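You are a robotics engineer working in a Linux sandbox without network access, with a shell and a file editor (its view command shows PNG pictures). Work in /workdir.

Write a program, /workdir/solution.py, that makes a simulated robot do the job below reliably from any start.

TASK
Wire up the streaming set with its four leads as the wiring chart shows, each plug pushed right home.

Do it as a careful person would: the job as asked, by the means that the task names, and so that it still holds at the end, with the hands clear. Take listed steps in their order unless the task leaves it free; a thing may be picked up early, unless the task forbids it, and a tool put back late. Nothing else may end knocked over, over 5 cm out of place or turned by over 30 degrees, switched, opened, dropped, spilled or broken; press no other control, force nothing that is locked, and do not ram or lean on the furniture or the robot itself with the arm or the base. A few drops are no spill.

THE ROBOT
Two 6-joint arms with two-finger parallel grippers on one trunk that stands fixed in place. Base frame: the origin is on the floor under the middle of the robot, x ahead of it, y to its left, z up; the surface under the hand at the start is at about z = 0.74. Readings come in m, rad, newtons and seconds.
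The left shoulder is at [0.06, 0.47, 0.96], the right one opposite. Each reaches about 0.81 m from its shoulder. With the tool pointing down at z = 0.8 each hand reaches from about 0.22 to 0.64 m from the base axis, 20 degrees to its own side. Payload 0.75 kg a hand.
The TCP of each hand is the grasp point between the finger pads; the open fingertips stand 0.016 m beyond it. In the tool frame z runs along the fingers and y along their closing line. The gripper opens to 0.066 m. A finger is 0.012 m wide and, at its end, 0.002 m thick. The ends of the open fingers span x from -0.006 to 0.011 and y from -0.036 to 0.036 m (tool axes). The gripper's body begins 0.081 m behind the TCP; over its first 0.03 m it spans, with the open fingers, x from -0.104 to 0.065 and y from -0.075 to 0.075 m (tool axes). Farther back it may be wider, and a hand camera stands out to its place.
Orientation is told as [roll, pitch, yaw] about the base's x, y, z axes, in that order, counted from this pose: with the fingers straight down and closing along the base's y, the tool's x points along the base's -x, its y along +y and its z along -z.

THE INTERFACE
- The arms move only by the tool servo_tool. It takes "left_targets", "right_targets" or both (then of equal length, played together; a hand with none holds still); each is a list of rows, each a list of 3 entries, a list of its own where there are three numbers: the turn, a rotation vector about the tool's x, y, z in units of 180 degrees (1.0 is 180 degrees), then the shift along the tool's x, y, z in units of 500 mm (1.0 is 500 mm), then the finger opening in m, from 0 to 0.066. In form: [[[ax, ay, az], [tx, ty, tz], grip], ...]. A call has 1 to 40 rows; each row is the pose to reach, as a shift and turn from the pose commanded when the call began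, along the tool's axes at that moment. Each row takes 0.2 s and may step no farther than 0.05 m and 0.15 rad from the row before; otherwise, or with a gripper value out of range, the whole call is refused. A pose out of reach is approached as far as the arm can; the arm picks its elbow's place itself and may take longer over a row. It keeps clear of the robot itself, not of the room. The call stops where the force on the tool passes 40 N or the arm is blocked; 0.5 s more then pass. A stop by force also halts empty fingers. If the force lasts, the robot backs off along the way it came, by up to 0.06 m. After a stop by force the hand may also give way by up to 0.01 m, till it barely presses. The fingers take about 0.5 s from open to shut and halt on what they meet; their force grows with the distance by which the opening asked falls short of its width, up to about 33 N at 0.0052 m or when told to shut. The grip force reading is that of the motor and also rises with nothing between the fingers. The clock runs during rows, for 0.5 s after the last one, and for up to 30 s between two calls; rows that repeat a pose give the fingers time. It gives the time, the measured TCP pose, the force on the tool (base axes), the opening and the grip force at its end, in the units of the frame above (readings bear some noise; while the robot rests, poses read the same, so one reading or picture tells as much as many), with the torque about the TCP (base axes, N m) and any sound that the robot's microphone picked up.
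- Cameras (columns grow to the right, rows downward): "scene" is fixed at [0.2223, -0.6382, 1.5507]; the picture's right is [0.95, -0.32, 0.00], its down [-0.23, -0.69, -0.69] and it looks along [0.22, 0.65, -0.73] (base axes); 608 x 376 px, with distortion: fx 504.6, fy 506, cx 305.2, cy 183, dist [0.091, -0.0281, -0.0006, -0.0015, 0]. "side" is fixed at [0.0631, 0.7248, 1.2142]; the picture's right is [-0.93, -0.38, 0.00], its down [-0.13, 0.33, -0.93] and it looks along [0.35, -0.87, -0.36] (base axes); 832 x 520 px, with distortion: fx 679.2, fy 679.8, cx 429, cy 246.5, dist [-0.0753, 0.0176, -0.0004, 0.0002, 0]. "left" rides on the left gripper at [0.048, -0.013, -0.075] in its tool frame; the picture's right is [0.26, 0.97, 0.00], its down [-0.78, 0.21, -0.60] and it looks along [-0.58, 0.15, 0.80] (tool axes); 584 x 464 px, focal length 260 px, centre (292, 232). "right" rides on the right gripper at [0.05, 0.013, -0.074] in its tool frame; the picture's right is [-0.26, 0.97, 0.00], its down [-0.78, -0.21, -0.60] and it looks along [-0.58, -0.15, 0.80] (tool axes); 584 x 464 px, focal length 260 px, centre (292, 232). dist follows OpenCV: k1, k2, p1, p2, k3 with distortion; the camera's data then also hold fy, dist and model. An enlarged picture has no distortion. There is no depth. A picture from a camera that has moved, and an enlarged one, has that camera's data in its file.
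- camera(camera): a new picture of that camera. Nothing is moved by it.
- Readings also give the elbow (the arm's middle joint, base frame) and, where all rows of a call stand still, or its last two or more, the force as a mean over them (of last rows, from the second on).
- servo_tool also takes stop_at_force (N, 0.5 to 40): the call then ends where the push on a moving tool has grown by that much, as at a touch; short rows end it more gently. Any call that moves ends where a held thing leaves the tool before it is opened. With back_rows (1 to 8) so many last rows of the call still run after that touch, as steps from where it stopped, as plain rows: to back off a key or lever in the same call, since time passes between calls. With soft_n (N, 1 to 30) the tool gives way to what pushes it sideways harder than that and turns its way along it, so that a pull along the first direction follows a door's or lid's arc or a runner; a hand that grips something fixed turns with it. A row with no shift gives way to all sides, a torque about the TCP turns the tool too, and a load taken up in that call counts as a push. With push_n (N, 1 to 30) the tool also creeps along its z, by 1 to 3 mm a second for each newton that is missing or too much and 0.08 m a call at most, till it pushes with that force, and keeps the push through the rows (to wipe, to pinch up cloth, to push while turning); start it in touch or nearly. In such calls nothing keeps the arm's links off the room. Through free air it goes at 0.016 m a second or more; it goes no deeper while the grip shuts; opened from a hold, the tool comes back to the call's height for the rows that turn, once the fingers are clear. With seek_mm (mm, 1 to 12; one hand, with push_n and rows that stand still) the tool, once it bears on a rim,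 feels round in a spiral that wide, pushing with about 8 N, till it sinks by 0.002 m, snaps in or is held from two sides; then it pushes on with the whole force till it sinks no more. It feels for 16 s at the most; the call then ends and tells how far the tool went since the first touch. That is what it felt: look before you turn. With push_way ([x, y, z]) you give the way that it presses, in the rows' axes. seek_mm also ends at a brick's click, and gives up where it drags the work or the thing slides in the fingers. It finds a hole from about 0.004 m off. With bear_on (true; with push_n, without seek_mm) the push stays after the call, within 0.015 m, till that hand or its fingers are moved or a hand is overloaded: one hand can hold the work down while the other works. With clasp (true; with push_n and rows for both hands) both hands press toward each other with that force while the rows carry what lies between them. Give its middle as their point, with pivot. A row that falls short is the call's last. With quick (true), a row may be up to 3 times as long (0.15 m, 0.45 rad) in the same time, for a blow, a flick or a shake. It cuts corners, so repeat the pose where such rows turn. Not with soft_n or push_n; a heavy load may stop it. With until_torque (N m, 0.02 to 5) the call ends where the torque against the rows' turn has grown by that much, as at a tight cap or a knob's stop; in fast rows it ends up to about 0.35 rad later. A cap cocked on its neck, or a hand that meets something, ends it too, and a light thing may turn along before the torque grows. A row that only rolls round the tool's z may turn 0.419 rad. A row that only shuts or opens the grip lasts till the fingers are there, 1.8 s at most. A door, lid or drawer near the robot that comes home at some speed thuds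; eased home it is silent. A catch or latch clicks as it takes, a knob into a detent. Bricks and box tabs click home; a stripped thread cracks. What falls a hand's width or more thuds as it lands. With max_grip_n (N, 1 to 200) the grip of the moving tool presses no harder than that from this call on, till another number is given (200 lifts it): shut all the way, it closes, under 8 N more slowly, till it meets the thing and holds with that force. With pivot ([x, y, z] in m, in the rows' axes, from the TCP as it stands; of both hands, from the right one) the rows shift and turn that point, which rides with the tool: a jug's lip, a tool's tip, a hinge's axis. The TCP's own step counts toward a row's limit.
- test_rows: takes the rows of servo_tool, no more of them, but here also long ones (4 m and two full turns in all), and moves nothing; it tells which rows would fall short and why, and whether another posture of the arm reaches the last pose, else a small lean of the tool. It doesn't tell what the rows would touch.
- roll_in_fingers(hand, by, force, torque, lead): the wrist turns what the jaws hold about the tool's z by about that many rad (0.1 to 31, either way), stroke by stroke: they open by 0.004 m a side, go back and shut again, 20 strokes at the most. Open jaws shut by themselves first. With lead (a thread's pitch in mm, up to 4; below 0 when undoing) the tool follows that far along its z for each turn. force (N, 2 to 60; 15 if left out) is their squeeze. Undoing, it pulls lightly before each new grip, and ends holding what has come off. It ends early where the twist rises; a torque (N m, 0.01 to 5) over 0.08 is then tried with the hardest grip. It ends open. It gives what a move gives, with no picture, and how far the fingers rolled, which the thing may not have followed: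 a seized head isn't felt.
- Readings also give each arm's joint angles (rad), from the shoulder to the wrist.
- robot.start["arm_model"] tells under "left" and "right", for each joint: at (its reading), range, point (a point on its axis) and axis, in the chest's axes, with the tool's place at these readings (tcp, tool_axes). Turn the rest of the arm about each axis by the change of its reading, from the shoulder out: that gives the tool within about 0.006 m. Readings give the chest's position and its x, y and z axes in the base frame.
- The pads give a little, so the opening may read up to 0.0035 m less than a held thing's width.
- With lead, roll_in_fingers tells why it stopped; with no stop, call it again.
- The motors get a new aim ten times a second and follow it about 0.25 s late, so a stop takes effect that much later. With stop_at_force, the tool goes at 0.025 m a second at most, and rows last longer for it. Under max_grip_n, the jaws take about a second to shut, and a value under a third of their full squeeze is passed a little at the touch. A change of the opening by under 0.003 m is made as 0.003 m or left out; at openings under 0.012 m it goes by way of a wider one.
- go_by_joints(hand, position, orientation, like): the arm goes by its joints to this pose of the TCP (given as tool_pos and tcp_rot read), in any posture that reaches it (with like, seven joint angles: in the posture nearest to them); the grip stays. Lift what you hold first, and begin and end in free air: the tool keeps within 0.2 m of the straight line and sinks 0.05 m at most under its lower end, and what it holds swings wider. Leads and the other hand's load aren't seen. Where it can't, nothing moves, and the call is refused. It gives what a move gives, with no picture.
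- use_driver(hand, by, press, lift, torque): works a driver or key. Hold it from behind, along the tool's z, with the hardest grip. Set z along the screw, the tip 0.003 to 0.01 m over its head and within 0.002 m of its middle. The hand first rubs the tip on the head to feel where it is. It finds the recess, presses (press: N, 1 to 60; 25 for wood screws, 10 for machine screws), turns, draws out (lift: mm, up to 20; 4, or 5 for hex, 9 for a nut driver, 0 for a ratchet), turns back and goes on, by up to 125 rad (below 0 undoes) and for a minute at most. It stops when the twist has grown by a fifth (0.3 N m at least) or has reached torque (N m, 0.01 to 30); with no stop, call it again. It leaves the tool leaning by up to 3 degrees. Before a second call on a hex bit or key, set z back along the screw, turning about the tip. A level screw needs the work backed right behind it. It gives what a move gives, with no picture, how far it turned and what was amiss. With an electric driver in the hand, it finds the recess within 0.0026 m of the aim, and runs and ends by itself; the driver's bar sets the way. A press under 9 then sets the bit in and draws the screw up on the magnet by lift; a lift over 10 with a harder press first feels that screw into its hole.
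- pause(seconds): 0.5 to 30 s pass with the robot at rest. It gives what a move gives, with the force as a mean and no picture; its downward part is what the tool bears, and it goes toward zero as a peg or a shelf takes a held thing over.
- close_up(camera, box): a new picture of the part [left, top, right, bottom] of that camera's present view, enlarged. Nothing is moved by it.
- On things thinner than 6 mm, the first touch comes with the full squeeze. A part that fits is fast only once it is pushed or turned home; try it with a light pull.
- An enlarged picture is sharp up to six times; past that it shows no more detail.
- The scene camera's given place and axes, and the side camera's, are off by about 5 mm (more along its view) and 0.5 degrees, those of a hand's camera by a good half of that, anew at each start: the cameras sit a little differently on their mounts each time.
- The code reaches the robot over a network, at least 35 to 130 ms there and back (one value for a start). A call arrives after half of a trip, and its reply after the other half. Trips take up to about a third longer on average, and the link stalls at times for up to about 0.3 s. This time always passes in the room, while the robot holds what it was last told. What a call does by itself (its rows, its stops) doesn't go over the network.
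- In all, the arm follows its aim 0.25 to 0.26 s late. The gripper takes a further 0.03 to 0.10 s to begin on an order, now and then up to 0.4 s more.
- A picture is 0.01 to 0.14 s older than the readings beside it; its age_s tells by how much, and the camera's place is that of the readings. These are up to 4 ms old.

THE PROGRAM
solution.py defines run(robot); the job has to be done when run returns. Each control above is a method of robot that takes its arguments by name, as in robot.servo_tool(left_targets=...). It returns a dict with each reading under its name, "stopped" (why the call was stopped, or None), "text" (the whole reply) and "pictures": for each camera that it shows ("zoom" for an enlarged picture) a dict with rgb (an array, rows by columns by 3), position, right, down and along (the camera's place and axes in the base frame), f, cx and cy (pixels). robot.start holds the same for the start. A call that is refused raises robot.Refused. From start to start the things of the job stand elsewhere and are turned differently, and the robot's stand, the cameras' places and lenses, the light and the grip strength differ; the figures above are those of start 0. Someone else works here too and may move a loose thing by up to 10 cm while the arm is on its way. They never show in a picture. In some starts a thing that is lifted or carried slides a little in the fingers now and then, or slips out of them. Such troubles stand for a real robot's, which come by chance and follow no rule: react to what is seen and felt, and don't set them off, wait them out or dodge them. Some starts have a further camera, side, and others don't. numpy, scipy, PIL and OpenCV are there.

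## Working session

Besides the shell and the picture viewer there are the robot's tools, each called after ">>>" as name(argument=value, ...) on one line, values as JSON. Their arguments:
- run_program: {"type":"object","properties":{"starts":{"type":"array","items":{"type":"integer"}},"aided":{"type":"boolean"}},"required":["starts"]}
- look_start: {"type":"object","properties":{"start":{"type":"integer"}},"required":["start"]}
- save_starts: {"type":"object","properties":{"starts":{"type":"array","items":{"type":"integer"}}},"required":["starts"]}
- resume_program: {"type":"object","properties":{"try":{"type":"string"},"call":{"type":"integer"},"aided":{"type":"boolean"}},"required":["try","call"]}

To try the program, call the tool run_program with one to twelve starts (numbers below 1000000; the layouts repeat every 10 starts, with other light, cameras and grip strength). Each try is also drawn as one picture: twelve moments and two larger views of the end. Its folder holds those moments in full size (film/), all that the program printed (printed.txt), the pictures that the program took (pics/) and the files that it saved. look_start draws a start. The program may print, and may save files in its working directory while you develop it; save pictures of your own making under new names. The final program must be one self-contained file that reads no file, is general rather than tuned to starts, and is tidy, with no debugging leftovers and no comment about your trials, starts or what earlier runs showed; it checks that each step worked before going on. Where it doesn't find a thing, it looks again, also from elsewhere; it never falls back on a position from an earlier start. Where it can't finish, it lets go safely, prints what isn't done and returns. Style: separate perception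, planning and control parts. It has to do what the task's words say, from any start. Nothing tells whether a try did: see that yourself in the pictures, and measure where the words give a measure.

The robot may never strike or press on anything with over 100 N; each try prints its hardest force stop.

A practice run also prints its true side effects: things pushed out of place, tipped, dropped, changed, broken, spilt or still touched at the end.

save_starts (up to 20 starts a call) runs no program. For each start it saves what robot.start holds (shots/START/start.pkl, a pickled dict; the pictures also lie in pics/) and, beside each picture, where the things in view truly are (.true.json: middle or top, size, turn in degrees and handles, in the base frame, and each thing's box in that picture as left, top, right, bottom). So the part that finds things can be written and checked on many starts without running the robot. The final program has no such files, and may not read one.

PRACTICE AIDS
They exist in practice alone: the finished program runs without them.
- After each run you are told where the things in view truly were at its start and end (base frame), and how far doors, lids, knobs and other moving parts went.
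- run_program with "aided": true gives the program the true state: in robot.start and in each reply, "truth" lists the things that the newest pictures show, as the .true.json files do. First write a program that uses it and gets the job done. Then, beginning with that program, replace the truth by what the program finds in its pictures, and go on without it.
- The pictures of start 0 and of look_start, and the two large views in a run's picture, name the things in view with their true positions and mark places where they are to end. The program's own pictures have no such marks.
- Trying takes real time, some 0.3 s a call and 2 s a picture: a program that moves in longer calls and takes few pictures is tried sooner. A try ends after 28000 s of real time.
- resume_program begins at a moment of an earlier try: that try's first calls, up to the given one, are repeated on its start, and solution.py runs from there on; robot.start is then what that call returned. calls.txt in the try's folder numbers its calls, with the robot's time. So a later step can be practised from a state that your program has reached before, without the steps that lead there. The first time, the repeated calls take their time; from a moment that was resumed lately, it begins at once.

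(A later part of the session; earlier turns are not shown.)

```bash
cd /workdir; head -75 runs/011_start0/notes.txt | cut -c1-230
```

```text
[1 2s]   go right [-180. -330.  190.    0.    0.    0.] err [-1.4 -1.2  0.4  0.7  0.3 -0.4] F [5.0, 2.4, 1.1] q [2.04, 1.28]
[2 4s]   go left [-140.   50.  180.    0.  -27.    0.] err [-1.2 -1.4 -1.9  0.1  0.  -0.4] F [-2.7, 6.9, -0.4] q [1.37, 1.17]
[3 4s]   fingers 0.79 [-1.5  2.5  3.1 -0.1  0.3  0.4]
[3 4s]   locate True ('find', 0.97, 299) [ 6.5 26.3 -0.8  2.6  0.2 -3.1]
[4 7s]   go left [-114.    50.2   80.6    0.   -25.   -16.1] err [ 0.9  0.6 -1.6 -0.   0.   0.6] F [0.0, -1.3, 1.7] q [1.45, 0.82]
[5 7s]   locate True (0.99, 142) [ 0.6  1.1  0.5 -0.  -0.   0. ]
[5 7s]   plugs [('v', -100, 134, -42, 5, 1.0), ('n', -57, -1, -41, -14, 0.75), ('n', -44, 54, -41, -12, 0.9), ('s', -88, -48, -43, 6, 0.96), ('s', -60, -89, -43, 11, 0.96), ('u', -70, -155, -43, -18, 0.92)]
[6 9s]   go left [-113.3  162.1   82.7    0.1  -20.   -25.2] err [ 2.5 -0.1 -1.4  0.   0.2  0. ] F [4.4, -5.8, -1.4] q [1.85, 0.65]
[7 9s]   locate True (0.99, 92) [-0.1  0.4  0.1  0.   0.1 -0. ]
[7 9s]   plugs [('v', -105, 189, -43, 5, 1.0), ('v', -100, 133, -43, 5, 0.99), ('s', -89, -49, -42, 6, 1.0), ('s', -61, -89, -42, 11, 1.0)]
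[8 12s]   go left [-113.3  122.2   83.2    0.1  -27.1   14.8] err [-1.7  1.1  0.3  0.3  0.2 -0.7] F [-2.8, 6.3, 0.5] q [1.59, 0.98]
[9 12s]   locate True (0.98, 162) [ 0.4 -0.5 -0.4 -0.1  0.   0. ]
[9 12s]   plugs [('v', -105, 190, -42, 5, 1.0), ('v', -100, 134, -42, 5, 1.0), ('n', -43, 54, -42, -13, 1.0)]
[10 14s]   go left [-130.    74.1  162.2    0.1   -0.    -0.2] err [-0.9  0.9 -1.6  0.1  0.2  0.3] F [-5.7, 7.3, -2.3] q [1.07, 1.47]
[11 14s]   locate True (0.88, 141) [-1.1 -0.1  0.6  0.1 -0.   0. ]
[11 14s]   plugs [('v', -106, 189, -42, 5, 1.0), ('v', -100, 134, -42, 5, 1.0), ('n', -45, 54, -41, -12, 0.89), ('s', -89, -48, -42, 6, 1.0), ('s', -61, -88, -42, 11, 0.97), ('u', -70, -154, -42, -18, 0.94)]
[12 17s]   go left [-130.   224.6  162.7    0.1   -0.1   -0.3] err [ 1.5  0.4  0.3 -0.4 -0.2  0.1] F [5.0, -4.6, 0.4] q [1.68, 1.24]
[13 17s]   locate True (0.89, 56) [-0.8  0.1  0.2  0.  -0.1  0. ]
[13 17s]   plugs [('v', -106, 189, -42, 5, 0.93), ('v', -101, 133, -42, 4, 1.0), ('n', -58, -1, -41, -15, 0.9), ('n', -45, 54, -41, -14, 0.88)]
[14 19s]   go left [-172.5  351.8  193.6    0.2   -0.1   -0.2] err [ 0.2  0.4  1.9 -0.7 -0.5  0.3] F [4.1, -3.0, 0.4] q [2.03, 1.26]
[15 22s]   go right [-140.  -50.  180.    0.  -27.    0.] err [-0.9 -1.4 -4.9 -1.1  0.2  0.6] F [-3.0, -5.9, -2.1] q [1.37, 1.18]
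[16 22s]   fingers 0.82 [ 6.5  1.9  4.4 -0.2  0.4 -0.1]
[16 22s]   locate True ('find', 0.98, 341) [ 8.5 19.8  0.3 -1.   0.7 -1.8]
[17 25s]   go right [-110.2   -5.5   81.6   -0.   -25.    13.9] err [ 0.6 -2.8 -3.9 -0.7  0.2  0. ] F [0.8, 0.5, 1.7] q [1.46, 0.83]
[18 25s]   locate True (0.99, 175) [-1.6 -0.2 -0.9 -0.1  0.3  0.3]
[18 25s]   plugs [('n', -57, 0, -42, -13, 0.98), ('n', -44, 54, -41, -13, 0.98), ('s', -89, -48, -42, 6, 1.0), ('s', -61, -89, -42, 11, 0.98), ('u', -70, -154, -42, -18, 0.98)]
[19 27s]   go right [-111.5 -114.4   84.3    0.   -19.9   25.2] err [-0.4 -0.2 -3.5  0.4  0.3 -0.6] F [3.9, 5.2, -1.6] q [1.86, 0.63]
[20 27s]   locate True (1.0, 196) [ 0.5 -0.2 -0.3 -0.1  0.1  0.1]
[20 27s]   plugs [('s', -89, -47, -42, 6, 1.0), ('s', -61, -89, -41, 10, 1.0), ('u', -70, -154, -43, -18, 1.0)]
[21 29s]   go right [-111.4  -74.3   83.1   -0.1  -26.9  -14.6] err [-0.7  0.7 -0.7 -0.2 -0.2  0.6] F [-1.9, -6.3, 0.1] q [1.59, 0.97]
[22 29s]   locate True (1.0, 163) [ 0.4  0.9  0.1  0.1 -0.  -0.1]
[22 29s]   plugs [('s', -61, -89, -42, 11, 1.0), ('u', -98, -203, -43, -19, 0.98), ('u', -70, -155, -43, -18, 1.0)]
[23 32s]   go right [-130.   -28.2  163.5   -0.     0.1    0.5] err [ 0.2 -0.7  0.4  0.3  0.2  0.1] F [-5.5, -6.6, -1.4] q [1.09, 1.44]
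[24 32s]   locate True (1.0, 188) [-0.6 -0.2  0.3  0.   0.  -0.1]
[24 32s]   plugs [('v', -105, 190, -42, 5, 1.0), ('v', -101, 134, -42, 6, 1.0), ('n', -58, 0, -41, -13, 0.94), ('s', -89, -48, -42, 6, 0.97), ('s', -61, -89, -42, 10, 1.0), ('u', -98, -203, -42, -20, 1.0)]
[25 34s]   go right [-130.  -177.8  163.7   -0.     0.1    0.4] err [ 0.5 -0.4  1.2  0.3  0.1  0.3] F [4.7, 4.6, -0.3] q [1.69, 1.22]
[26 34s]   locate True (1.0, 136) [-0.2 -0.2 -0.  -0.1  0.  -0. ]
[26 34s]   plugs [('n', -58, 0, -41, -14, 0.95), ('n', -44, 54, -41, -14, 0.95), ('s', -89, -48, -42, 6, 1.0), ('u', -98, -202, -42, -20, 1.0), ('u', -70, -154, -42, -19, 1.0)]
[26 34s] JOB ('capture SOUND', 'right', 27, array([-74.8, -46.1, -41.7,   0.1,  -0.2,   5.9]))
[27 37s]   go right [-115.9  -50.4   20.7    0.1  -27.2    5.9] err [ 1.2 -0.9 -1.9 -0.6 -0.1  0.4] F [0.6, -0.3, 1.6] q [1.68, 0.66]
[28 37s]   locate True (1.0, 112) [0.2 0.4 0.1 0.  0.1 0.1]
[30 39s]   go right [-95.3 -48.4 -14.2   0.  -27.    6.3] err [ 1.9 -1.1 -1.4 -0.5 -0.4  0.3] F [-2.8, -4.7, 2.1] q [1.63, 0.6]
[31 40s]   go right [-95.3 -48.4 -14.2   0.  -27.    6.3] err [-1.6 -0.9 -4.2  0.3  0.5 -0.1] F [3.1, 4.0, -4.2] q [1.63, 0.58]
[32 41s]   go right [-95.3 -48.4 -14.2   0.  -27.    6.3] err [-0.4  0.1 -0.2  0.   0.3  0. ] F [0.1, -0.5, -3.3] q [1.63, 0.59]
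[34 42s]   go right [-95.1 -48.2 -29.2  -0.  -27.    6.4] err [ 1.1 -0.1  1.7 -0.2 -0.3  0.5] F [-2.7, -4.6, 2.8] q [1.63, 0.57]
[35 43s]   go right [-95.1 -48.2 -29.2  -0.  -27.    6.4] err [ 1.   1.2  0.4  0.2 -0.2 -0.3] F [-1.2, -3.3, 2.5] q [1.62, 0.57]
[36 44s]   go right [-95.1 -48.2 -29.2  -0.  -27.    6.4] err [-0.9 -1.1 -0.8 -0.   0.1  0. ] F [3.5, 5.8, -2.7] q [1.63, 0.57]
[37 45s]   grip (0.0,) 0.0083 32.8 [-96.1 -49.3 -29.9  -0.  -26.9   6.5]
[38 47s]   go right [-96.1 -49.3   0.1  -0.  -26.9   6.5] err [-0.9 -1.8 -2.8 -0.5  0.4 -0.1] F [2.3, 3.8, -4.9] q [1.63, 0.62]
[39 47s]   held 0.96 [-1.6  0.3  1.1 -0.9  1.4  0.2] in set [-76.3 -48.3 -13.7  -1.3   1.7   6.3] [([0.407, -0.074, 0.773], -84.0, 90), ([0.436, -0.112, 0.745], -79.0, 90)]
[40 49s]   go right [-60.  -38.3  15.2   1.  -28.2  -0.7] err [ 1.1 -3.4 -0.3 -0.1 -0.  -0.3] F [0.4, -1.1, 2.3] q [1.47, 0.73]
[41 49s]   locate True (0.97, 31) [ 0.2 -0.3 -0.2 -0.   0.   0. ]
[42 49s]   locate False (0.57, 4) [0. 0. 0. 0. 0. 0.]
[42 49s]   held 0.99 [-0.3  0.   0.2 -0.4  0.4 -0.2] in set [-37.9 -41.6   4.9  -0.5   0.3  -0.5] [([0.445, -0.066, 0.791], -90.0, 92), ([0.436, -0.113, 0.745], -78.0, 90)]
[43 50s]   go right [-44.7 -38.5   9.9   1.4 -28.6  -0.7] err [ 0.5 -0.1 -0.4  0.4  0.2 -0.6] F [-3.8, -3.3, 1.5] q [1.42, 0.71]
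[44 50s]   locate False (0.91, 10) [0. 0. 0. 0. 0. 0.]
[44 50s]   held 0.99 [-0.1 -0.   0.1 -0.2  0.1 -0.1] in set [-23.5 -37.9  -0.4   0.1   0.3  -0.5] [([0.46, -0.062, 0.786], -90.0, 92), ([0.436, -0.113, 0.745], -78.0, 90)]
[45 52s]   go right [-37.7 -38.5   9.8   1.7 -28.6  -0.8] err [ 0.5  0.  -0.   0.2  0.  -0.2] F [-5.0, -6.3, 1.7] q [1.4, 0.71]
[46 53s]   go right [-37.7 -38.5   9.8   1.7 -28.6  -0.8] err [ 0.8  1.   0.6 -0.1 -0.1  0.3] F [0.6, 0.2, 0.5] q [1.4, 0.71]
[47 54s]   go right [-37.7 -38.5   9.8   1.7 -28.6  -0.8] err [-1.8  0.2 -2.6  0.1  0.3  0.1] F [4.7, 6.2, -3.1] q [1.41, 0.71]
[48 54s]   locate False (0.88, 7) [0. 0. 0. 0. 0. 0.]
[48 54s]   held 1.0 [ 0.3 -0.  -0.2 -0.  -0.3 -0. ] in set [-18.5 -37.7  -2.7   0.    0.    0.1] [([0.464, -0.062, 0.783], -90.0, 92), ([0.438, -0.113, 0.745], -79.0, 90)]
[49 70s]    >> ['the right tool went since the first touch: [0.0235, 0.0002, 0.0018]', 'stopped in row 5 (right hand): it sank and bears again, or is held from two sides; the commanded pose is now the measured one']
[49 70s]   push (25,) {'seek_mm': 2} [  8.4 -31.6   3.4  -0.5   6.4   3.2] F [-1.6, -1.5, -0.3]
[51 71s]   grip (0.04,) 0.0396 0.0 [-11.7 -32.2  15.9   1.1 -21.9   2.8]
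[52 73s]   go right [-130.   -27.1  164.1   -0.     0.1    0.4] err [-1.6  0.4 -1.4 -0.4 -0.2  0.6] F [0.9, 0.5, -3.3] q [1.08, 1.45]
[53 73s]   locate True (1.0, 185) [-0.3 -0.2  0.1 -0.  -0.  -0.1]
[53 73s]   plugs [('v', -105, 190, -42, 5, 0.98), ('v', -101, 134, -42, 5, 1.0), ('n', -58, 0, -41, -12, 0.81), ('s', -48, -95, -42, -6, 1.0), ('s', -25, -34, -42, -6, 1.0), ('u', -98, -203, -42, -19, 0.97)]
[54 75s]   go right [-130.  -177.3  164.3   -0.     0.1    0.4] err [-1.7 -0.6  0.9  0.7 -0.2 -0.2] F [4.4, 4.4, 0.9] q [1.7, 1.21]
[55 75s]   locate True (1.0, 136) [-0.   0.1  0.1  0.  -0.   0. ]
[55 75s]   plugs [('n', -58, 0, -41, -14, 0.95), ('n', -44, 54, -41, -13, 0.95), ('u', -98, -202, -42, -20, 1.0), ('u', -70, -154, -42, -18, 1.0)]
[55 75s] JOB ('capture USB', 'right', 27, array([ -55.9, -158.5,  -42.2,    0.1,    0.2,  -18.3]))
[56 78s]   go right [ -96.  -145.2   20.4    0.1  -26.8  -18.4] err [-3.4 -0.7  1.  -0.1  0.   0.6] F [0.4, 1.4, 1.6] q [1.86, 0.73]
[57 78s]   locate True (1.0, 120) [ 0.1  0.2  0.1 -0.1  0.1  0.1]
[59 80s]   go right [ -76.6 -151.9  -14.5    0.   -27.   -18.3] err [-2.9 -2.6 -3.1 -0.2  0.4 -0.2] F [-2.9, -3.9, 1.9] q [1.83, 0.65]
```

```bash
cd /workdir; grep -E "JOB|>>|push|grip \(0.0," -A0 runs/011_start0/notes.txt -h | grep -v '^--' | cut -c1-200 | sed 's/the commanded pose is now the measured one/RESET/' | head -0; awk '/JOB/{print substr($0,1,60)} />>/{if(last){print last; last=""}; print} /push/{print; n=1} /held/{if(n){print;n=0}else last=$0}' runs/011_start0/notes.txt | sed 's/the commanded pose is now the measured one/RESET/; s/it sank and bears again, or is held from two sides/SANK/; s/\[(\[/TRUE [/' | cut -c1-190
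```

```text
[26 34s] JOB ('capture SOUND', 'right', 27, array([-74.8, -4
[48 54s]   held 1.0 [ 0.3 -0.  -0.2 -0.  -0.3 -0. ] in set [-18.5 -37.7  -2.7   0.    0.    0.1] TRUE [0.464, -0.062, 0.783], -90.0, 92), ([0.438, -0.113, 0.745], -79.0, 90)]
[49 70s]    >> ['the right tool went since the first touch: [0.0235, 0.0002, 0.0018]', 'stopped in row 5 (right hand): SANK; RESET']
[49 70s]   push (25,) {'seek_mm': 2} [  8.4 -31.6   3.4  -0.5   6.4   3.2] F [-1.6, -1.5, -0.3]
[55 75s] JOB ('capture USB', 'right', 27, array([ -55.9, -15
[65 85s]   held 0.98 [-0.8  0.   0.5 -0.1  0.2 -0. ] in set [ -57.2 -160.6  -13.7   -0.7    0.6  -18.6] TRUE [0.423, -0.179, 0.773], -109.0, 90), ([0.396, -0.226, 0.745], -110.0, 90)]
[76 96s]   held 1.0 [-0.   0.  -0.   0.1  0.1  0.1] in set [-12.3 -75.5  -1.6   0.    0.2   0.1] TRUE [0.465, -0.099, 0.787], -90.0, 89), ([0.4, -0.228, 0.745], -122.0, 90)]
[77 114s]    >> ['the right tool went since the first touch: [0.0003, -0.001, -0.0002]']
[77 114s]   push (25,) {'seek_mm': 2} [ -6.7 -74.2   3.3  -0.4   1.7   2.6] F [-13.8, -0.1, -2.5]
[78 114s]   held 0.99 [-0.1 -0.1 -0.1 -0.4 -0.2 -0.5] in set [ -6.5 -74.2   3.1  -0.8   1.5   2.1] TRUE [0.47, -0.098, 0.792], -88.0, 88), ([0.4, -0.228, 0.745], -123.0, 90)]
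[79 131s]    >> ['the right tool went since the first touch: [0.0006, 0.001, -0.0029]']
[79 131s]   push (25,) {'seek_mm': 2} [ -6.2 -73.3   0.5  -0.9   1.3   2.4] F [-10.1, 3.9, 0.9]
[80 131s]   held 0.99 [-0.3  0.  -0.  -0.   0.2  0.1] in set [ -6.2 -73.2   0.2  -0.9   1.5   2.5] TRUE [0.471, -0.097, 0.79], -87.0, 88), ([0.4, -0.228, 0.745], -125.0, 90)]
[81 147s]    >> ['the right tool went since the first touch: [0.0004, 0.0013, -0.0016]']
[81 147s]   push (25,) {'seek_mm': 2} [ -5.9 -72.7  -1.4  -2.7   1.7   2.2] F [-11.9, 3.0, 2.1]
[82 147s]   held 0.95 [-0.6  0.2 -0.7  0.6  2.6  0.7] in set [ -6.3 -72.2  -2.2  -2.1   4.3   2.7] TRUE [0.471, -0.096, 0.788], -87.0, 85), ([0.4, -0.228, 0.745], -125.0, 90)]
[90 155s] JOB ('computer NET', 'right', 27, array([-44.1,  -
[103 168s]   held 0.92 [-1.1  0.3  0.9  0.3 -1.7  0.7] in set [-44.4  -4.8 -13.7  -0.1  -1.5 -13.6] TRUE [0.452, 0.03, 0.746], -104.0, 90), ([0.437, -0.026, 0.773], -103.0, 91)]
[104 171s]    >> ['stopped in row 6 (right hand): the held thing left the tool; RESET']
[111 176s] JOB ('computer USB', 'right', 27, array([ -81.9, 
[133 198s]   held 1.0 [ 0.3 -0.  -0.2  0.1 -0.2  0.1] in set [ -11.2 -175.4   -0.2    0.2   -0.3    0.1] TRUE [0.471, -0.1, 0.745], -90.0, 90), ([0.465, -0.199, 0.788], -90.0, 90)]
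[134 216s]    >> ['the right tool went since the first touch: [0.0005, -0.0009, 0.0]']
[134 216s]   push (25,) {'seek_mm': 2} [  -6.3 -171.6    2.8   -0.8    1.6    2.2] F [-15.2, -3.2, 0.0]
[135 216s]   held 0.99 [-0.3 -0.1  0.  -0.2  0.2 -0.5] in set [  -6.4 -171.5    2.7   -1.1    1.7    1.6] TRUE [0.471, -0.1, 0.745], -90.0, 90), ([0.47, -0.195, 0.792], -88.0, 88)]
[136 232s]    >> ['the right tool went since the first touch: [0.0003, 0.0014, -0.0021]']
[136 232s]   push (25,) {'seek_mm': 2} [  -6.2 -169.7    0.7    0.2    1.6    2.3] F [-11.5, 2.1, 0.6]
[137 232s]   held 0.99 [-0.  -0.  -0.1  0.1 -0.1 -0. ] in set [  -6.1 -169.5    0.5    0.4    1.5    2.2] TRUE [0.471, -0.1, 0.745], -90.0, 90), ([0.471, -0.193, 0.79], -88.0, 88)]
[138 249s]    >> ['the right tool went since the first touch: [0.0005, -0.0004, -0.0003]']
[138 249s]   push (25,) {'seek_mm': 2} [  -6.  -170.5   -0.1    0.1    2.4    1.5] F [-16.7, -2.2, 4.3]
[139 249s]   held 0.99 [-0.2  0.1 -0.5  0.5  1.3  0.5] in set [  -6.  -170.    -0.6    0.6    3.6    1.9] TRUE [0.471, -0.1, 0.745], -90.0, 90), ([0.471, -0.194, 0.79], -88.0, 86)]
[147 258s] JOB ('computer LINE', 'right', 27, array([-34. , 
[166 275s]   held 0.99 [ 0.3 -0.  -0.2 -0.  -0.1  0. ] in set [ -16.3 -214.1   -0.    -0.2   -0.3    0.2] TRUE [0.47, -0.054, 0.745], -83.0, 91), ([0.465, -0.238, 0.788], -90.0, 91)]
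[167 294s]    >> ['the right tool went since the first touch: [0.0234, 0.0032, -0.0047]', 'stopped in row 5 (right hand): SANK; RESET']
[167 294s]   push (25,) {'seek_mm': 2} [   8.8 -205.   -10.2    0.1    6.6    1.9] F [-1.6, 0.4, 0.4]
[173 300s] JOB ('console NET', 'left', 27, array([-31. ,  51
[186 315s]   held 0.95 [-0.7 -0.1  0.6  0.9 -0.5 -0.6] in set [-32.3  52.8 -14.3   0.8   0.1 -13.8] TRUE [0.449, 0.032, 0.773], -104.0, 89), ([0.434, -0.076, 0.746], -114.0, 90)]
[197 325s]   held 0.95 [ 0.2  0.1 -0.1 -0.2 -0.3  0.2] in set [-16.9 109.    0.2  -0.   -0.3   0.3] TRUE [0.465, 0.085, 0.787], -90.0, 90), ([0.434, -0.076, 0.746], -114.0, 90)]
[198 329s]    >> ['the left tool went since the first touch: [0.0065, -0.0004, -0.0007]', 'stopped in row 5 (left hand): SANK; RESET']
[198 329s]   push (25,) {'seek_mm': 2} [ -3.3 108.9  -1.4   1.4   2.4   0.3] F [0.1, -0.6, -0.6]
[199 329s]   held 0.99 [-0.8  0.3  1.3 -0.8 -3.1  1.6] in set [ -3.9 108.8  -0.3   0.6  -0.8   1.7] TRUE [0.478, 0.084, 0.786], -88.0, 92), ([0.434, -0.076, 0.746], -114.0, 90)]
[198 329s]    >> ['the left tool went since the first touch: [0.0065, -0.0004, -0.0007]', 'stopped in row 5 (left hand): SANK; RESET']
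[200 344s]    >> ['the left tool went since the first touch: [0.0053, -0.0001, 0.0003]', 'heard: snap', 'stopped in row 5 (left hand): SANK; RESET']
[200 344s]   push (25,) {'seek_mm': 2} [  0.6 109.   -0.4   3.    3.3   0.9] F [-2.8, 2.4, 0.4]
[201 344s]   held 0.76 [-0.4 -0.2  1.1 -0.8 -3.3 -0.7] in set [  0.3 108.7   0.2   2.2   0.    0.1] TRUE [0.483, 0.085, 0.787], -90.0, 90), ([0.434, -0.076, 0.746], -114.0, 90)]
[204 346s] JOB ('capture IN', 'left', 27, array([-84.8, 135.
[224 364s]   held 0.94 [-0.2 -0.   0.1  0.   0.3  0.1] in set [-12.4  39.7   0.    0.6   0.3  -0.2] TRUE [0.393, 0.165, 0.745], -58.0, 90), ([0.463, 0.015, 0.788], -91.0, 90)]
[225 383s]    >> ['the left tool went since the first touch: [0.0019, -0.0001, 0.0006]']
[225 383s]   push (25,) {'seek_mm': 2} [-4.9 31.1  6.7  1.3  3.  -3.2] F [-19.6, 9.0, -0.8]
[226 383s]   held 0.91 [-1.   0.3  1.6 -0.2 -5.6  1.3] in set [-5.6 31.4  8.5  1.2 -2.7 -2.1] TRUE [0.393, 0.165, 0.745], -58.0, 90), ([0.47, 0.007, 0.797], -92.0, 92)]
[227 400s]    >> ['the left tool went since the first touch: [0.0003, -0.0013, -0.0016]']
[227 400s]   push (25,) {'seek_mm': 2} [-5.2 29.9  7.2  1.5 -3.  -3.1] F [-12.0, -6.7, 1.5]
[228 400s]   held 0.94 [-0.5 -0.1  0.9  0.  -2.6 -0.4] in set [-5.6 29.9  7.9  1.7 -5.7 -3.5] TRUE [0.393, 0.165, 0.745], -58.0, 90), ([0.469, 0.006, 0.795], -94.0, 95)]
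[229 417s]    >> ['the left tool went since the first touch: [0.0019, -0.0038, 0.001]']
[229 417s]   push (25,) {'seek_mm': 2} [-4.  24.8  9.  -2.8 -5.5 -4. ] F [-8.5, -10.3, 0.0]
[230 417s]   held 0.94 [ -1.6  -0.    3.3  -0.1 -10.5   0.2] in set [ -5.7  25.   11.8  -2.9 -16.   -3.4] TRUE [0.393, 0.165, 0.745], -58.0, 90), ([0.47, 0.001, 0.796], -94.0, 106)]
[238 425s] JOB ('console VIDEO', 'left', 27, array([-88. , 1
[260 446s]   held 0.92 [-0.  -0.1  0.  -0.1 -0.  -0.1] in set [-11.2 157.7  -0.5  -0.2   0.2  -0.4] TRUE [0.465, 0.133, 0.788], -90.0, 89), ([0.455, 0.007, 0.745], -105.0, 90)]
[261 464s]    >> ['the left tool went since the first touch: [0.0021, -0.001, 0.0003]']
[261 464s]   push (25,) {'seek_mm': 2} [ -5.3 151.4   3.8  -1.7   2.3  -3.2] F [-15.5, 2.4, -0.7]
[262 464s]   held 0.9 [-1.6 -0.3 -2.3  0.1  8.  -1. ] in set [ -6.7 151.3   1.2  -1.7  10.4  -4.4] TRUE [0.47, 0.127, 0.793], -94.0, 80), ([0.455, 0.007, 0.745], -105.0, 90)]
[263 479s]    >> ['the left tool went since the first touch: [0.0158, 0.0005, 0.0123]', 'stopped in row 5 (left hand): SANK; RESET']
[263 479s]   push (25,) {'seek_mm': 2} [  8.2 151.5  13.9  -1.5  11.4  -4.3] F [1.2, -2.6, 0.6]
[269 485s] JOB ('capture IN', 'left', 27, array([-23. ,  24.
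[279 495s]   held 0.96 [-1.2 -0.1  0.1 -0.2 -0.2  0.1] in set [-22.3  27.2 -15.4  -0.3   0.3 -29.8] TRUE [0.468, 0.124, 0.745], -98.0, 90), ([0.458, 0.011, 0.772], -120.0, 89)]
[289 504s]   held 0.9 [ 0.3  0.1 -0.2 -0.1 -0.3  0.1] in set [-9.8 39.8  0.3  0.2 -0.5 -0.4] TRUE [0.469, 0.121, 0.745], -84.0, 90), ([0.466, 0.015, 0.789], -91.0, 90)]
[290 517s]    >> ['the left tool went since the first touch: [0.0188, 0.0017, 0.0147]', 'stopped in row 5 (left hand): SANK; RESET']
[290 517s]   push (25,) {'seek_mm': 2} [11.4 35.7 18.9 -1.7  4.2 -4.9] F [-0.1, -0.7, -0.3]
[296 522s] JOB ('console VIDEO', 'left', 27, array([ -9. , 1
[290 517s]    >> ['the left tool went since the first touch: [0.0188, 0.0017, 0.0147]', 'stopped in row 5 (left hand): SANK; RESET']
[301 528s]    >> ['stopped in row 3 (left hand): the force on the tool passed its limit at 43 N (the readings are from after the stop); RESET']
[304 531s]    >> ['stopped in row 4 (left hand): the force on the tool passed its limit at 40 N (the readings are from after the stop); RESET']
[305 533s]    >> ['stopped in row 8 (left hand): the force on the tool passed its limit at 40 N (the readings are from after the stop); RESET']
[306 536s]    >> ['heard: pop', 'stopped in row 7 (left hand): the force on the tool passed its limit at 55 N (the readings are from after the stop); RESET']
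[309 539s]    >> ['stopped in row 2 (left hand): the force on the tool passed its limit at 53 N (the readings are from after the stop); RESET']
[312 542s] JOB ('computer NET', 'right', 27, array([-49.7, -
[326 557s]   held 0.94 [ 0.5  0.2  0.4  2.3  1.8 -0.1] in set [-49.4 -59.  -12.8   1.6   1.9 -24.5] TRUE [0.475, 0.081, 0.789], -79.0, 86), ([0.434, -0.078, 0.774], -115.0, 88)]
[336 566s]   held 0.88 [ 0.6 -0.  -0.3  0.1 -0.8  0.2] in set [ -15.5 -136.3   -0.1    0.    -0.8    0.3] TRUE [0.475, 0.081, 0.789], -79.0, 86), ([0.465, -0.16, 0.788], -90.0, 89)]
[337 584s]    >> ['the right tool went since the first touch: [0.0008, -0.001, 0.0005]']
[337 584s]   push (25,) {'seek_mm': 2} [ -11.1 -130.3    6.3    0.     0.5    2.1] F [-19.2, -5.4, 3.9]
[338 584s]   held 1.0 [-0.8 -0.3  0.1 -2.2  0.9 -0.7] in set [ -11.4 -130.4    6.6   -2.3    1.4    1.2] TRUE [0.475, 0.081, 0.788], -79.0, 87), ([0.469, -0.154, 0.795], -89.0, 88)]
[339 601s]    >> ['the right tool went since the first touch: [0.0004, -0.0008, 0.0002]']
[339 601s]   push (25,) {'seek_mm': 2} [ -11.4 -131.1    6.7   -1.7    1.6    1.5] F [-16.5, -3.3, -2.6]
[340 601s]   held 0.99 [-0.9  0.1  0.  -0.3  1.3  0.1] in set [ -12.  -131.     6.8   -2.1    2.8    1.5] TRUE [0.475, 0.081, 0.788], -79.0, 87), ([0.469, -0.155, 0.795], -88.0, 87)]
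[341 618s]    >> ['the right tool went since the first touch: [0.0002, -0.0003, -0.0005]']
[341 618s]   push (25,) {'seek_mm': 2} [ -12.  -131.6    6.4   -2.9    2.8    1.3] F [-18.4, -4.8, -1.8]
[342 618s]   held 1.0 [ 0.2 -0.1 -0.2 -0.2 -0.3 -0.2] in set [ -11.7 -131.8    6.1   -3.1    2.4    1.1] TRUE [0.475, 0.081, 0.788], -79.0, 87), ([0.469, -0.155, 0.795], -89.0, 87)]
[350 626s] JOB ('capture SOUND', 'right', 27, array([-17.1, 
[371 646s]   held 1.0 [ 0.1 -0.  -0.1  0.1 -0.1  0. ] in set [-16.6 -36.7  -0.3   0.2  -0.4   0.3] TRUE [0.466, -0.061, 0.786], -90.0, 92), ([0.471, -0.254, 0.747], -116.0, 97)]
[372 658s]    >> ['the right tool went since the first touch: [0.0054, 0.0005, 0.0053]', 'stopped in row 5 (right hand): SANK; RESET']
[372 658s]   push (25,) {'seek_mm': 2} [ -8.6 -26.2  12.9   0.4   2.4   4.1] F [1.7, 1.9, -1.1]
[373 658s]   held 0.91 [-3.8 -0.1 -2.7 -1.1  8.   0.1] in set [-12.2 -26.4  10.3  -0.7  10.5   4.2] TRUE [0.469, -0.051, 0.8], -85.0, 80), ([0.471, -0.254, 0.747], -117.0, 97)]
[372 658s]    >> ['the right tool went since the first touch: [0.0054, 0.0005, 0.0053]', 'stopped in row 5 (right hand): SANK; RESET']
[374 666s]    >> ['the right tool went since the first touch: [0.0168, 0.0042, 0.0044]', 'stopped in row 5 (right hand): SANK; RESET']
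[374 666s]   push (25,) {'seek_mm': 2} [  3.6 -18.7  13.5  -0.9  14.2   7.2] F [2.4, 4.2, 0.4]
```

View /workdir/runs/011_start0/film.png

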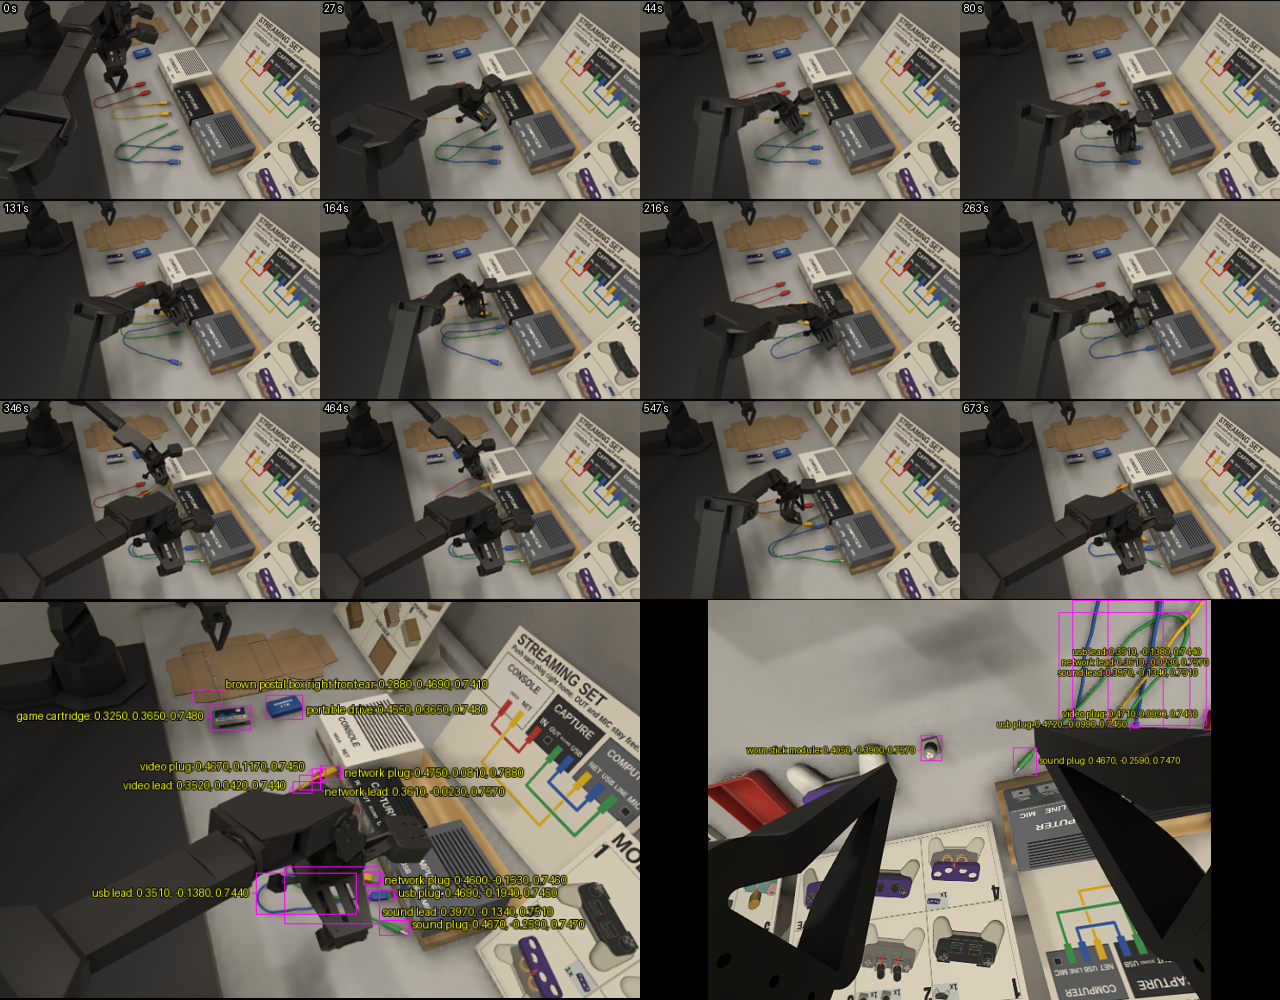

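```bash
cd /workdir; ls; wc -l src/*.py tail.py; cat src/a_base.py
```

```text
ba3.pkl
ba4.pkl
dev.py
mk.sh
mont.py
mounts.pkl
old
pics
poses0.pkl
poses1.pkl
runs
shots
solution.py
src
start0
t1.py
t2.py
tail.py
v
viewlog.py
x2.npy
  269 src/a_base.py
  341 src/b_vision.py
   45 src/c_plan.py
  306 src/d_control.py
   51 tail.py
 1012 total
"""Wire up the streaming set: pick up each plug and push it home in the socket that the chart gives it.

Each hand first learns from its own camera where it truly is relative to the set. All poses are then
4x4 matrices in the set's frame: x into the boxes, y to the left, z up, the origin in the OUT socket.
A plug's frame lies in the middle of its body's front, with x toward the tongue.
"""
import itertools
from collections import Counter, namedtuple

import cv2
import numpy as np

MM = 1e-3
DEG = np.pi / 180
inv = np.linalg.inv


# ======================================================================================================
# Geometry
# ======================================================================================================

def twist(step):
    """A pose from a shift and a rotation vector."""
    pose = np.eye(4)
    pose[:3, :3] = cv2.Rodrigues(np.array(step[3:], float))[0]
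    pose[:3, 3] = step[:3]
    return pose


def untwist(pose):
    turn = pose[:3, :3]
    sine = np.array([turn[2, 1] - turn[1, 2], turn[0, 2] - turn[2, 0], turn[1, 0] - turn[0, 1]]) / 2
    return np.r_[pose[:3, 3], unit(sine) * np.arctan2(np.linalg.norm(sine), (np.trace(turn) - 1) / 2)]


def frame(xyz=(0, 0, 0), roll=0.0, pitch=0.0, yaw=0.0):
    """A pose from a place and from turns about the fixed x, y and z axes."""
    return twist([*xyz, 0, 0, yaw]) @ twist([0, 0, 0, 0, pitch, 0]) @ twist([0, 0, 0, roll, 0, 0])


def from_axes(axes, place):
    left, _, right = np.linalg.svd(np.transpose(axes))
    pose = frame(place)
    pose[:3, :3] = left @ right
    return pose


def heading(pose):
    return np.arctan2(pose[1, 0], pose[0, 0])


def shifted(pose, x=0.0, y=0.0, z=0.0):
    moved = pose.copy()
    moved[:3, 3] += (x, y, z)
    return moved


def between(start, end, share):
    pose = start @ twist([0, 0, 0, *share * untwist(inv(start) @ end)[3:]])
    pose[:3, 3] = start[:3, 3] + share * (end[:3, 3] - start[:3, 3])
    return pose


def adjoint(pose):
    """The matrix that takes a small twist from a pose's own frame to the outer frame."""
    turn = pose[:3, :3]
    return np.block([[turn, np.cross(pose[:3, 3], turn.T).T], [np.zeros((3, 3)), turn]])


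def apply(pose, points):
    return np.asarray(points) @ pose[:3, :3].T + pose[:3, 3]


def unit(vectors):
    return vectors / (np.linalg.norm(vectors, axis=-1, keepdims=True) + 1e-15)


def spread(shift, turn):
    """Six standard deviations from millimetres and degrees, each one number or three."""
    return np.r_[np.broadcast_to(shift, 3) * MM, np.broadcast_to(turn, 3) * DEG]


FINGERS_DOWN = np.diag([-1.0, 1.0, -1.0, 1.0])


class Kinematics:
    """An arm's six joints, as the robot describes them."""

    def __init__(self, start, side):
        model = start["arm_model"][side]
        self.used = np.flatnonzero(np.linalg.norm(model["axis"], axis=1) > 0.5)
        chest = from_axes(start["chest axes"], start["chest position"])
        self.tool = chest @ from_axes(model["tool_axes"], model["tcp"])
        self.axes = unit(np.array(model["axis"])[self.used] @ chest[:3, :3].T)
        self.points = apply(chest, np.array(model["point"])[self.used])
        self.zero = np.array(model["at"])[self.used]
        self.limits = np.array(model["range"])[self.used]

    def forward(self, joints):
        """The tool's pose, and its shift and turn (base axes) for a radian of each joint."""
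        moved, axes, points = np.eye(4), [], []
        for axis, point, angle in zip(self.axes, self.points, joints - self.zero):
            axes.append(moved[:3, :3] @ axis)
            points.append(apply(moved, point))
            turn = twist([0, 0, 0, *axis * angle])
            turn[:3, 3] = point - turn[:3, :3] @ point
            moved = moved @ turn
        pose = moved @ self.tool
        return pose, np.c_[np.cross(axes, pose[:3, 3] - np.array(points)), axes].T

    def solve(self, target, joints):
        """Joint angles for a tool pose, and whether they reach it."""
        for _ in range(25):
            pose, jacobian = self.forward(joints)
            error = np.r_[target[:3, 3] - pose[:3, 3], untwist(target @ inv(pose))[3:]]
            if abs(error).max() < 1e-5:
                return joints, True
            damping = 1e-6 + 0.01 * error @ error
            step = np.linalg.solve(jacobian.T @ jacobian + damping * np.eye(6), jacobian.T @ error)
            joints = np.clip(joints + step / max(1.0, abs(step).max() / 0.4), *self.limits.T)
        return joints, False

    def ease(self, joints):
        """How far the arm is from a joint's end, a straight elbow and a straight wrist; 1 is just enough."""
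        return min(abs(self.limits.T - joints).min() / 0.07, joints[2] / 0.35, joints[4] / 0.25)


# ======================================================================================================
# The things: the set, its chart, the plugs and the fingers
# ======================================================================================================

Kind = namedtuple("Kind", "length width height radius tongue opening")
KINDS = {
    "video": Kind(32 * MM, 20 * MM, 11 * MM, 2.4 * MM, 9 * MM, (15.4 * MM, 5.9 * MM)),
    "network": Kind(28 * MM, 15 * MM, 13 * MM, 2.4 * MM, 14 * MM, (13.2 * MM, 9.3 * MM)),
    "sound": Kind(28 * MM, 10 * MM, 10 * MM, 0.0, 14 * MM, (4.3 * MM, 4.3 * MM)),
    "usb": Kind(30 * MM, 16 * MM, 9.5 * MM, 2.4 * MM, 9 * MM, (13.5 * MM, 5.9 * MM)),
}

Socket = namedtuple("Socket", "name kind y wired")
SOCKETS = [
    Socket("console VIDEO", "video", 159 * MM, True),
    Socket("console NET", "network", 109 * MM, True),
    Socket("capture IN", "video", 40 * MM, True),
    Socket("capture OUT", "video", 0.0, False),
    Socket("capture SOUND", "sound", -38 * MM, True),
    Socket("capture USB", "usb", -76 * MM, True),
    Socket("computer NET", "network", -136 * MM, True),
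    Socket("computer USB", "usb", -176 * MM, True),
    Socket("computer LINE", "sound", -214 * MM, True),
    Socket("computer MIC", "sound", -252 * MM, False),
]
PLATE = (26.1 * MM, 17.2 * MM)

Box = namedtuple("Box", "left right top depth front_shade top_shade")
BOXES = [
    Box(263.4 * MM, 74.1 * MM, 37.5 * MM, 171.7 * MM, 0.55, 0.85),
    Box(60.8 * MM, -97.5 * MM, 22.1 * MM, 93.4 * MM, 0.15, 0.18),
    Box(-112.1 * MM, -275.5 * MM, 33.6 * MM, 148.7 * MM, 0.30, 0.40),
]
BOARD_LEFT, BOARD_RIGHT, BOARD_FRONT, BOARD_TOP = 273.5 * MM, -285.3 * MM, 2.7 * MM, -17.5 * MM
TABLE = -46.8 * MM
PLATE_SHADE, HOLE_SHADE, WOOD_SHADE, TABLE_SHADE = 0.45, 0.15, 0.3, 0.6


def box_of(socket):
    return next(box for box in BOXES if box.right < socket.y < box.left)


def seat_of(socket):
    """The pose of a plug that is home in this socket."""
    return frame((0, socket.y, 0))


def set_edges():
    """Points on the set's edges: place, way along the edge, way to its lighter side, and two flags."""
    rows = []

    def line(a, b, lighter, count, signed=True, socket=False):
        a, b = np.array(a), np.array(b)
        for s in (np.arange(count) + 1) / (count + 1):
            rows.append([*(a + s * (b - a)), *unit(b - a), *lighter, signed, socket])

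    def rectangle(y, width, height, inside):
        for side in (-1, 1):
            z, edge = side * height / 2, y + side * width / 2
            line((0, y - width / 2, z), (0, y + width / 2, z), (0, 0, -side * inside), 6, socket=True)
            line((0, edge, -height / 2), (0, edge, height / 2), (0, -side * inside, 0), 4, socket=True)

    for socket in SOCKETS:
        rectangle(socket.y, *PLATE, np.sign(PLATE_SHADE - box_of(socket).front_shade))
        width, height = KINDS[socket.kind].opening
        if socket.kind == "sound":
            for c, s in circle(8):
                rows.append([0, socket.y + c * width / 2, s * width / 2, 0, -s, c, 0, c, s, True, True])
        else:
            rectangle(socket.y, width, height, -1)
    for box in BOXES:
        line((0, box.left, box.top), (0, box.right, box.top), (0, 0, 1), 12)
        line((box.depth, box.left, box.top), (box.depth, box.right, box.top), (0, 0, 1), 12, signed=False)
        for y in (box.left, box.right):
            line((0, y, box.top), (box.depth, y, box.top), (0, 1, 0), 5, signed=False)
    line((0, BOXES[0].left, BOARD_TOP), (0, BOXES[0].right, BOARD_TOP), (0, 0, 1), 20)
    line((BOARD_FRONT, BOARD_LEFT, TABLE), (BOARD_FRONT, BOARD_RIGHT, TABLE), (0, 0, -1), 80)
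    rows = np.array(rows, float)
    return rows[:, 0:3], rows[:, 3:6], rows[:, 6:9], rows[:, 9] > 0, rows[:, 10] > 0


def set_surface():
    """Points on the set and on the table before it, with their rough shade and whether they are wood."""
    rows = []

    def patch(xs, ys, zs, shade, wood=False):
        rows.extend([x, y, z, np.log(shade), wood] for x in xs for y in ys for z in zs)

    for box in BOXES:
        ys = np.linspace(box.right + 4 * MM, box.left - 4 * MM, 16)
        patch([0], ys, [BOARD_TOP + 4 * MM, box.top - 3 * MM], box.front_shade)
        patch([4 * MM, box.depth - 6 * MM], ys, [box.top], box.top_shade)
    both = np.array([-MM, MM])
    for socket in SOCKETS:
        patch([0], socket.y + both, 0.5 * both, HOLE_SHADE)
        patch([0], socket.y + 10 * both, [0, *5 * both], PLATE_SHADE)
        patch([0], socket.y + 19 * both, [0, *5 * both], box_of(socket).front_shade)
    ys = np.linspace(BOARD_RIGHT + 4 * MM, BOARD_LEFT - 4 * MM, 45)
    patch([BOARD_FRONT], ys, [BOARD_TOP - 5 * MM, TABLE + 5 * MM], WOOD_SHADE, wood=True)
    patch([-7 * MM, -20 * MM], ys, [TABLE], TABLE_SHADE)
    patch([0, 10 * MM, 20 * MM], [*BOARD_LEFT + 0.035 + 5 * both, *BOARD_RIGHT - 0.035 + 5 * both], [TABLE], TABLE_SHADE)
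    rows = np.array(rows, float)
    return rows[:, :3], rows[:, 3:]


def circle(count):
    turn = np.arange(count) * 2 * np.pi / count
    return np.c_[np.cos(turn), np.sin(turn)]


def plug_hulls(kind):
    """The coloured parts of a plug, its body and its cord guard, as the corners of convex solids."""
    size = KINDS[kind]

    def rings(*stations):
        return np.vstack([np.c_[np.full(24, x), radius * circle(24)] for x, radius in stations])

    if kind == "sound":
        body = rings((0, size.width / 2), (-size.length, size.width / 2))
    else:
        quarter = circle(12)[:4]
        corner = np.array([[c * flat, s * flat, up] for c, s in quarter for flat, up in quarter])
        corner = np.array([size.length, size.width, size.height]) / 2 + size.radius * (corner - 1)
        body = np.vstack([corner * s for s in itertools.product((-1, 1), repeat=3)]) - [size.length / 2, 0, 0]
    return body, rings((-size.length, 3.9 * MM), (-size.length - GUARD, 2.7 * MM))


def finger_hulls(gap):
    """Both fingers' blades, then their roots, in the tool's frame."""
    blade = [(4.8, 0.1, 16), (-4.8, 0.1, 16), (4.8, 2.1, 16), (-4.8, 2.1, 16), (-28.6, 7.1, -53.4),
             (15.5, 5.4, -37), (15.6, 22.7, -34), (-26.6, 7.5, -58), (-30, 25.5, -58)]
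    profile = [(22.5, -57), (25.5, -52), (25, -48), (23.2, -45), (20.2, -43.3), (13.3, -72), (-20, -72)]
    root = [(x, y, z) for x, z in profile for y in (0.1 * (16 - z), 25.5)] + [(-20, 6.6, -50)]
    return [(MM * np.array(part) + [0, gap / 2, 0]) * [1, side, 1] for part in (blade, root) for side in (-1, 1)]


GUARD = 10 * MM
FINGER_TIP = 16 * MM
WIDE_OPEN = 66 * MM
EDGE_POINTS, EDGE_ALONG, EDGE_LIGHTER, EDGE_SIGNED, EDGE_OF_SOCKET = set_edges()
SURFACE_POINTS, SURFACE_LOOKS = set_surface()
HULLS = {kind: plug_hulls(kind) for kind in KINDS}
```

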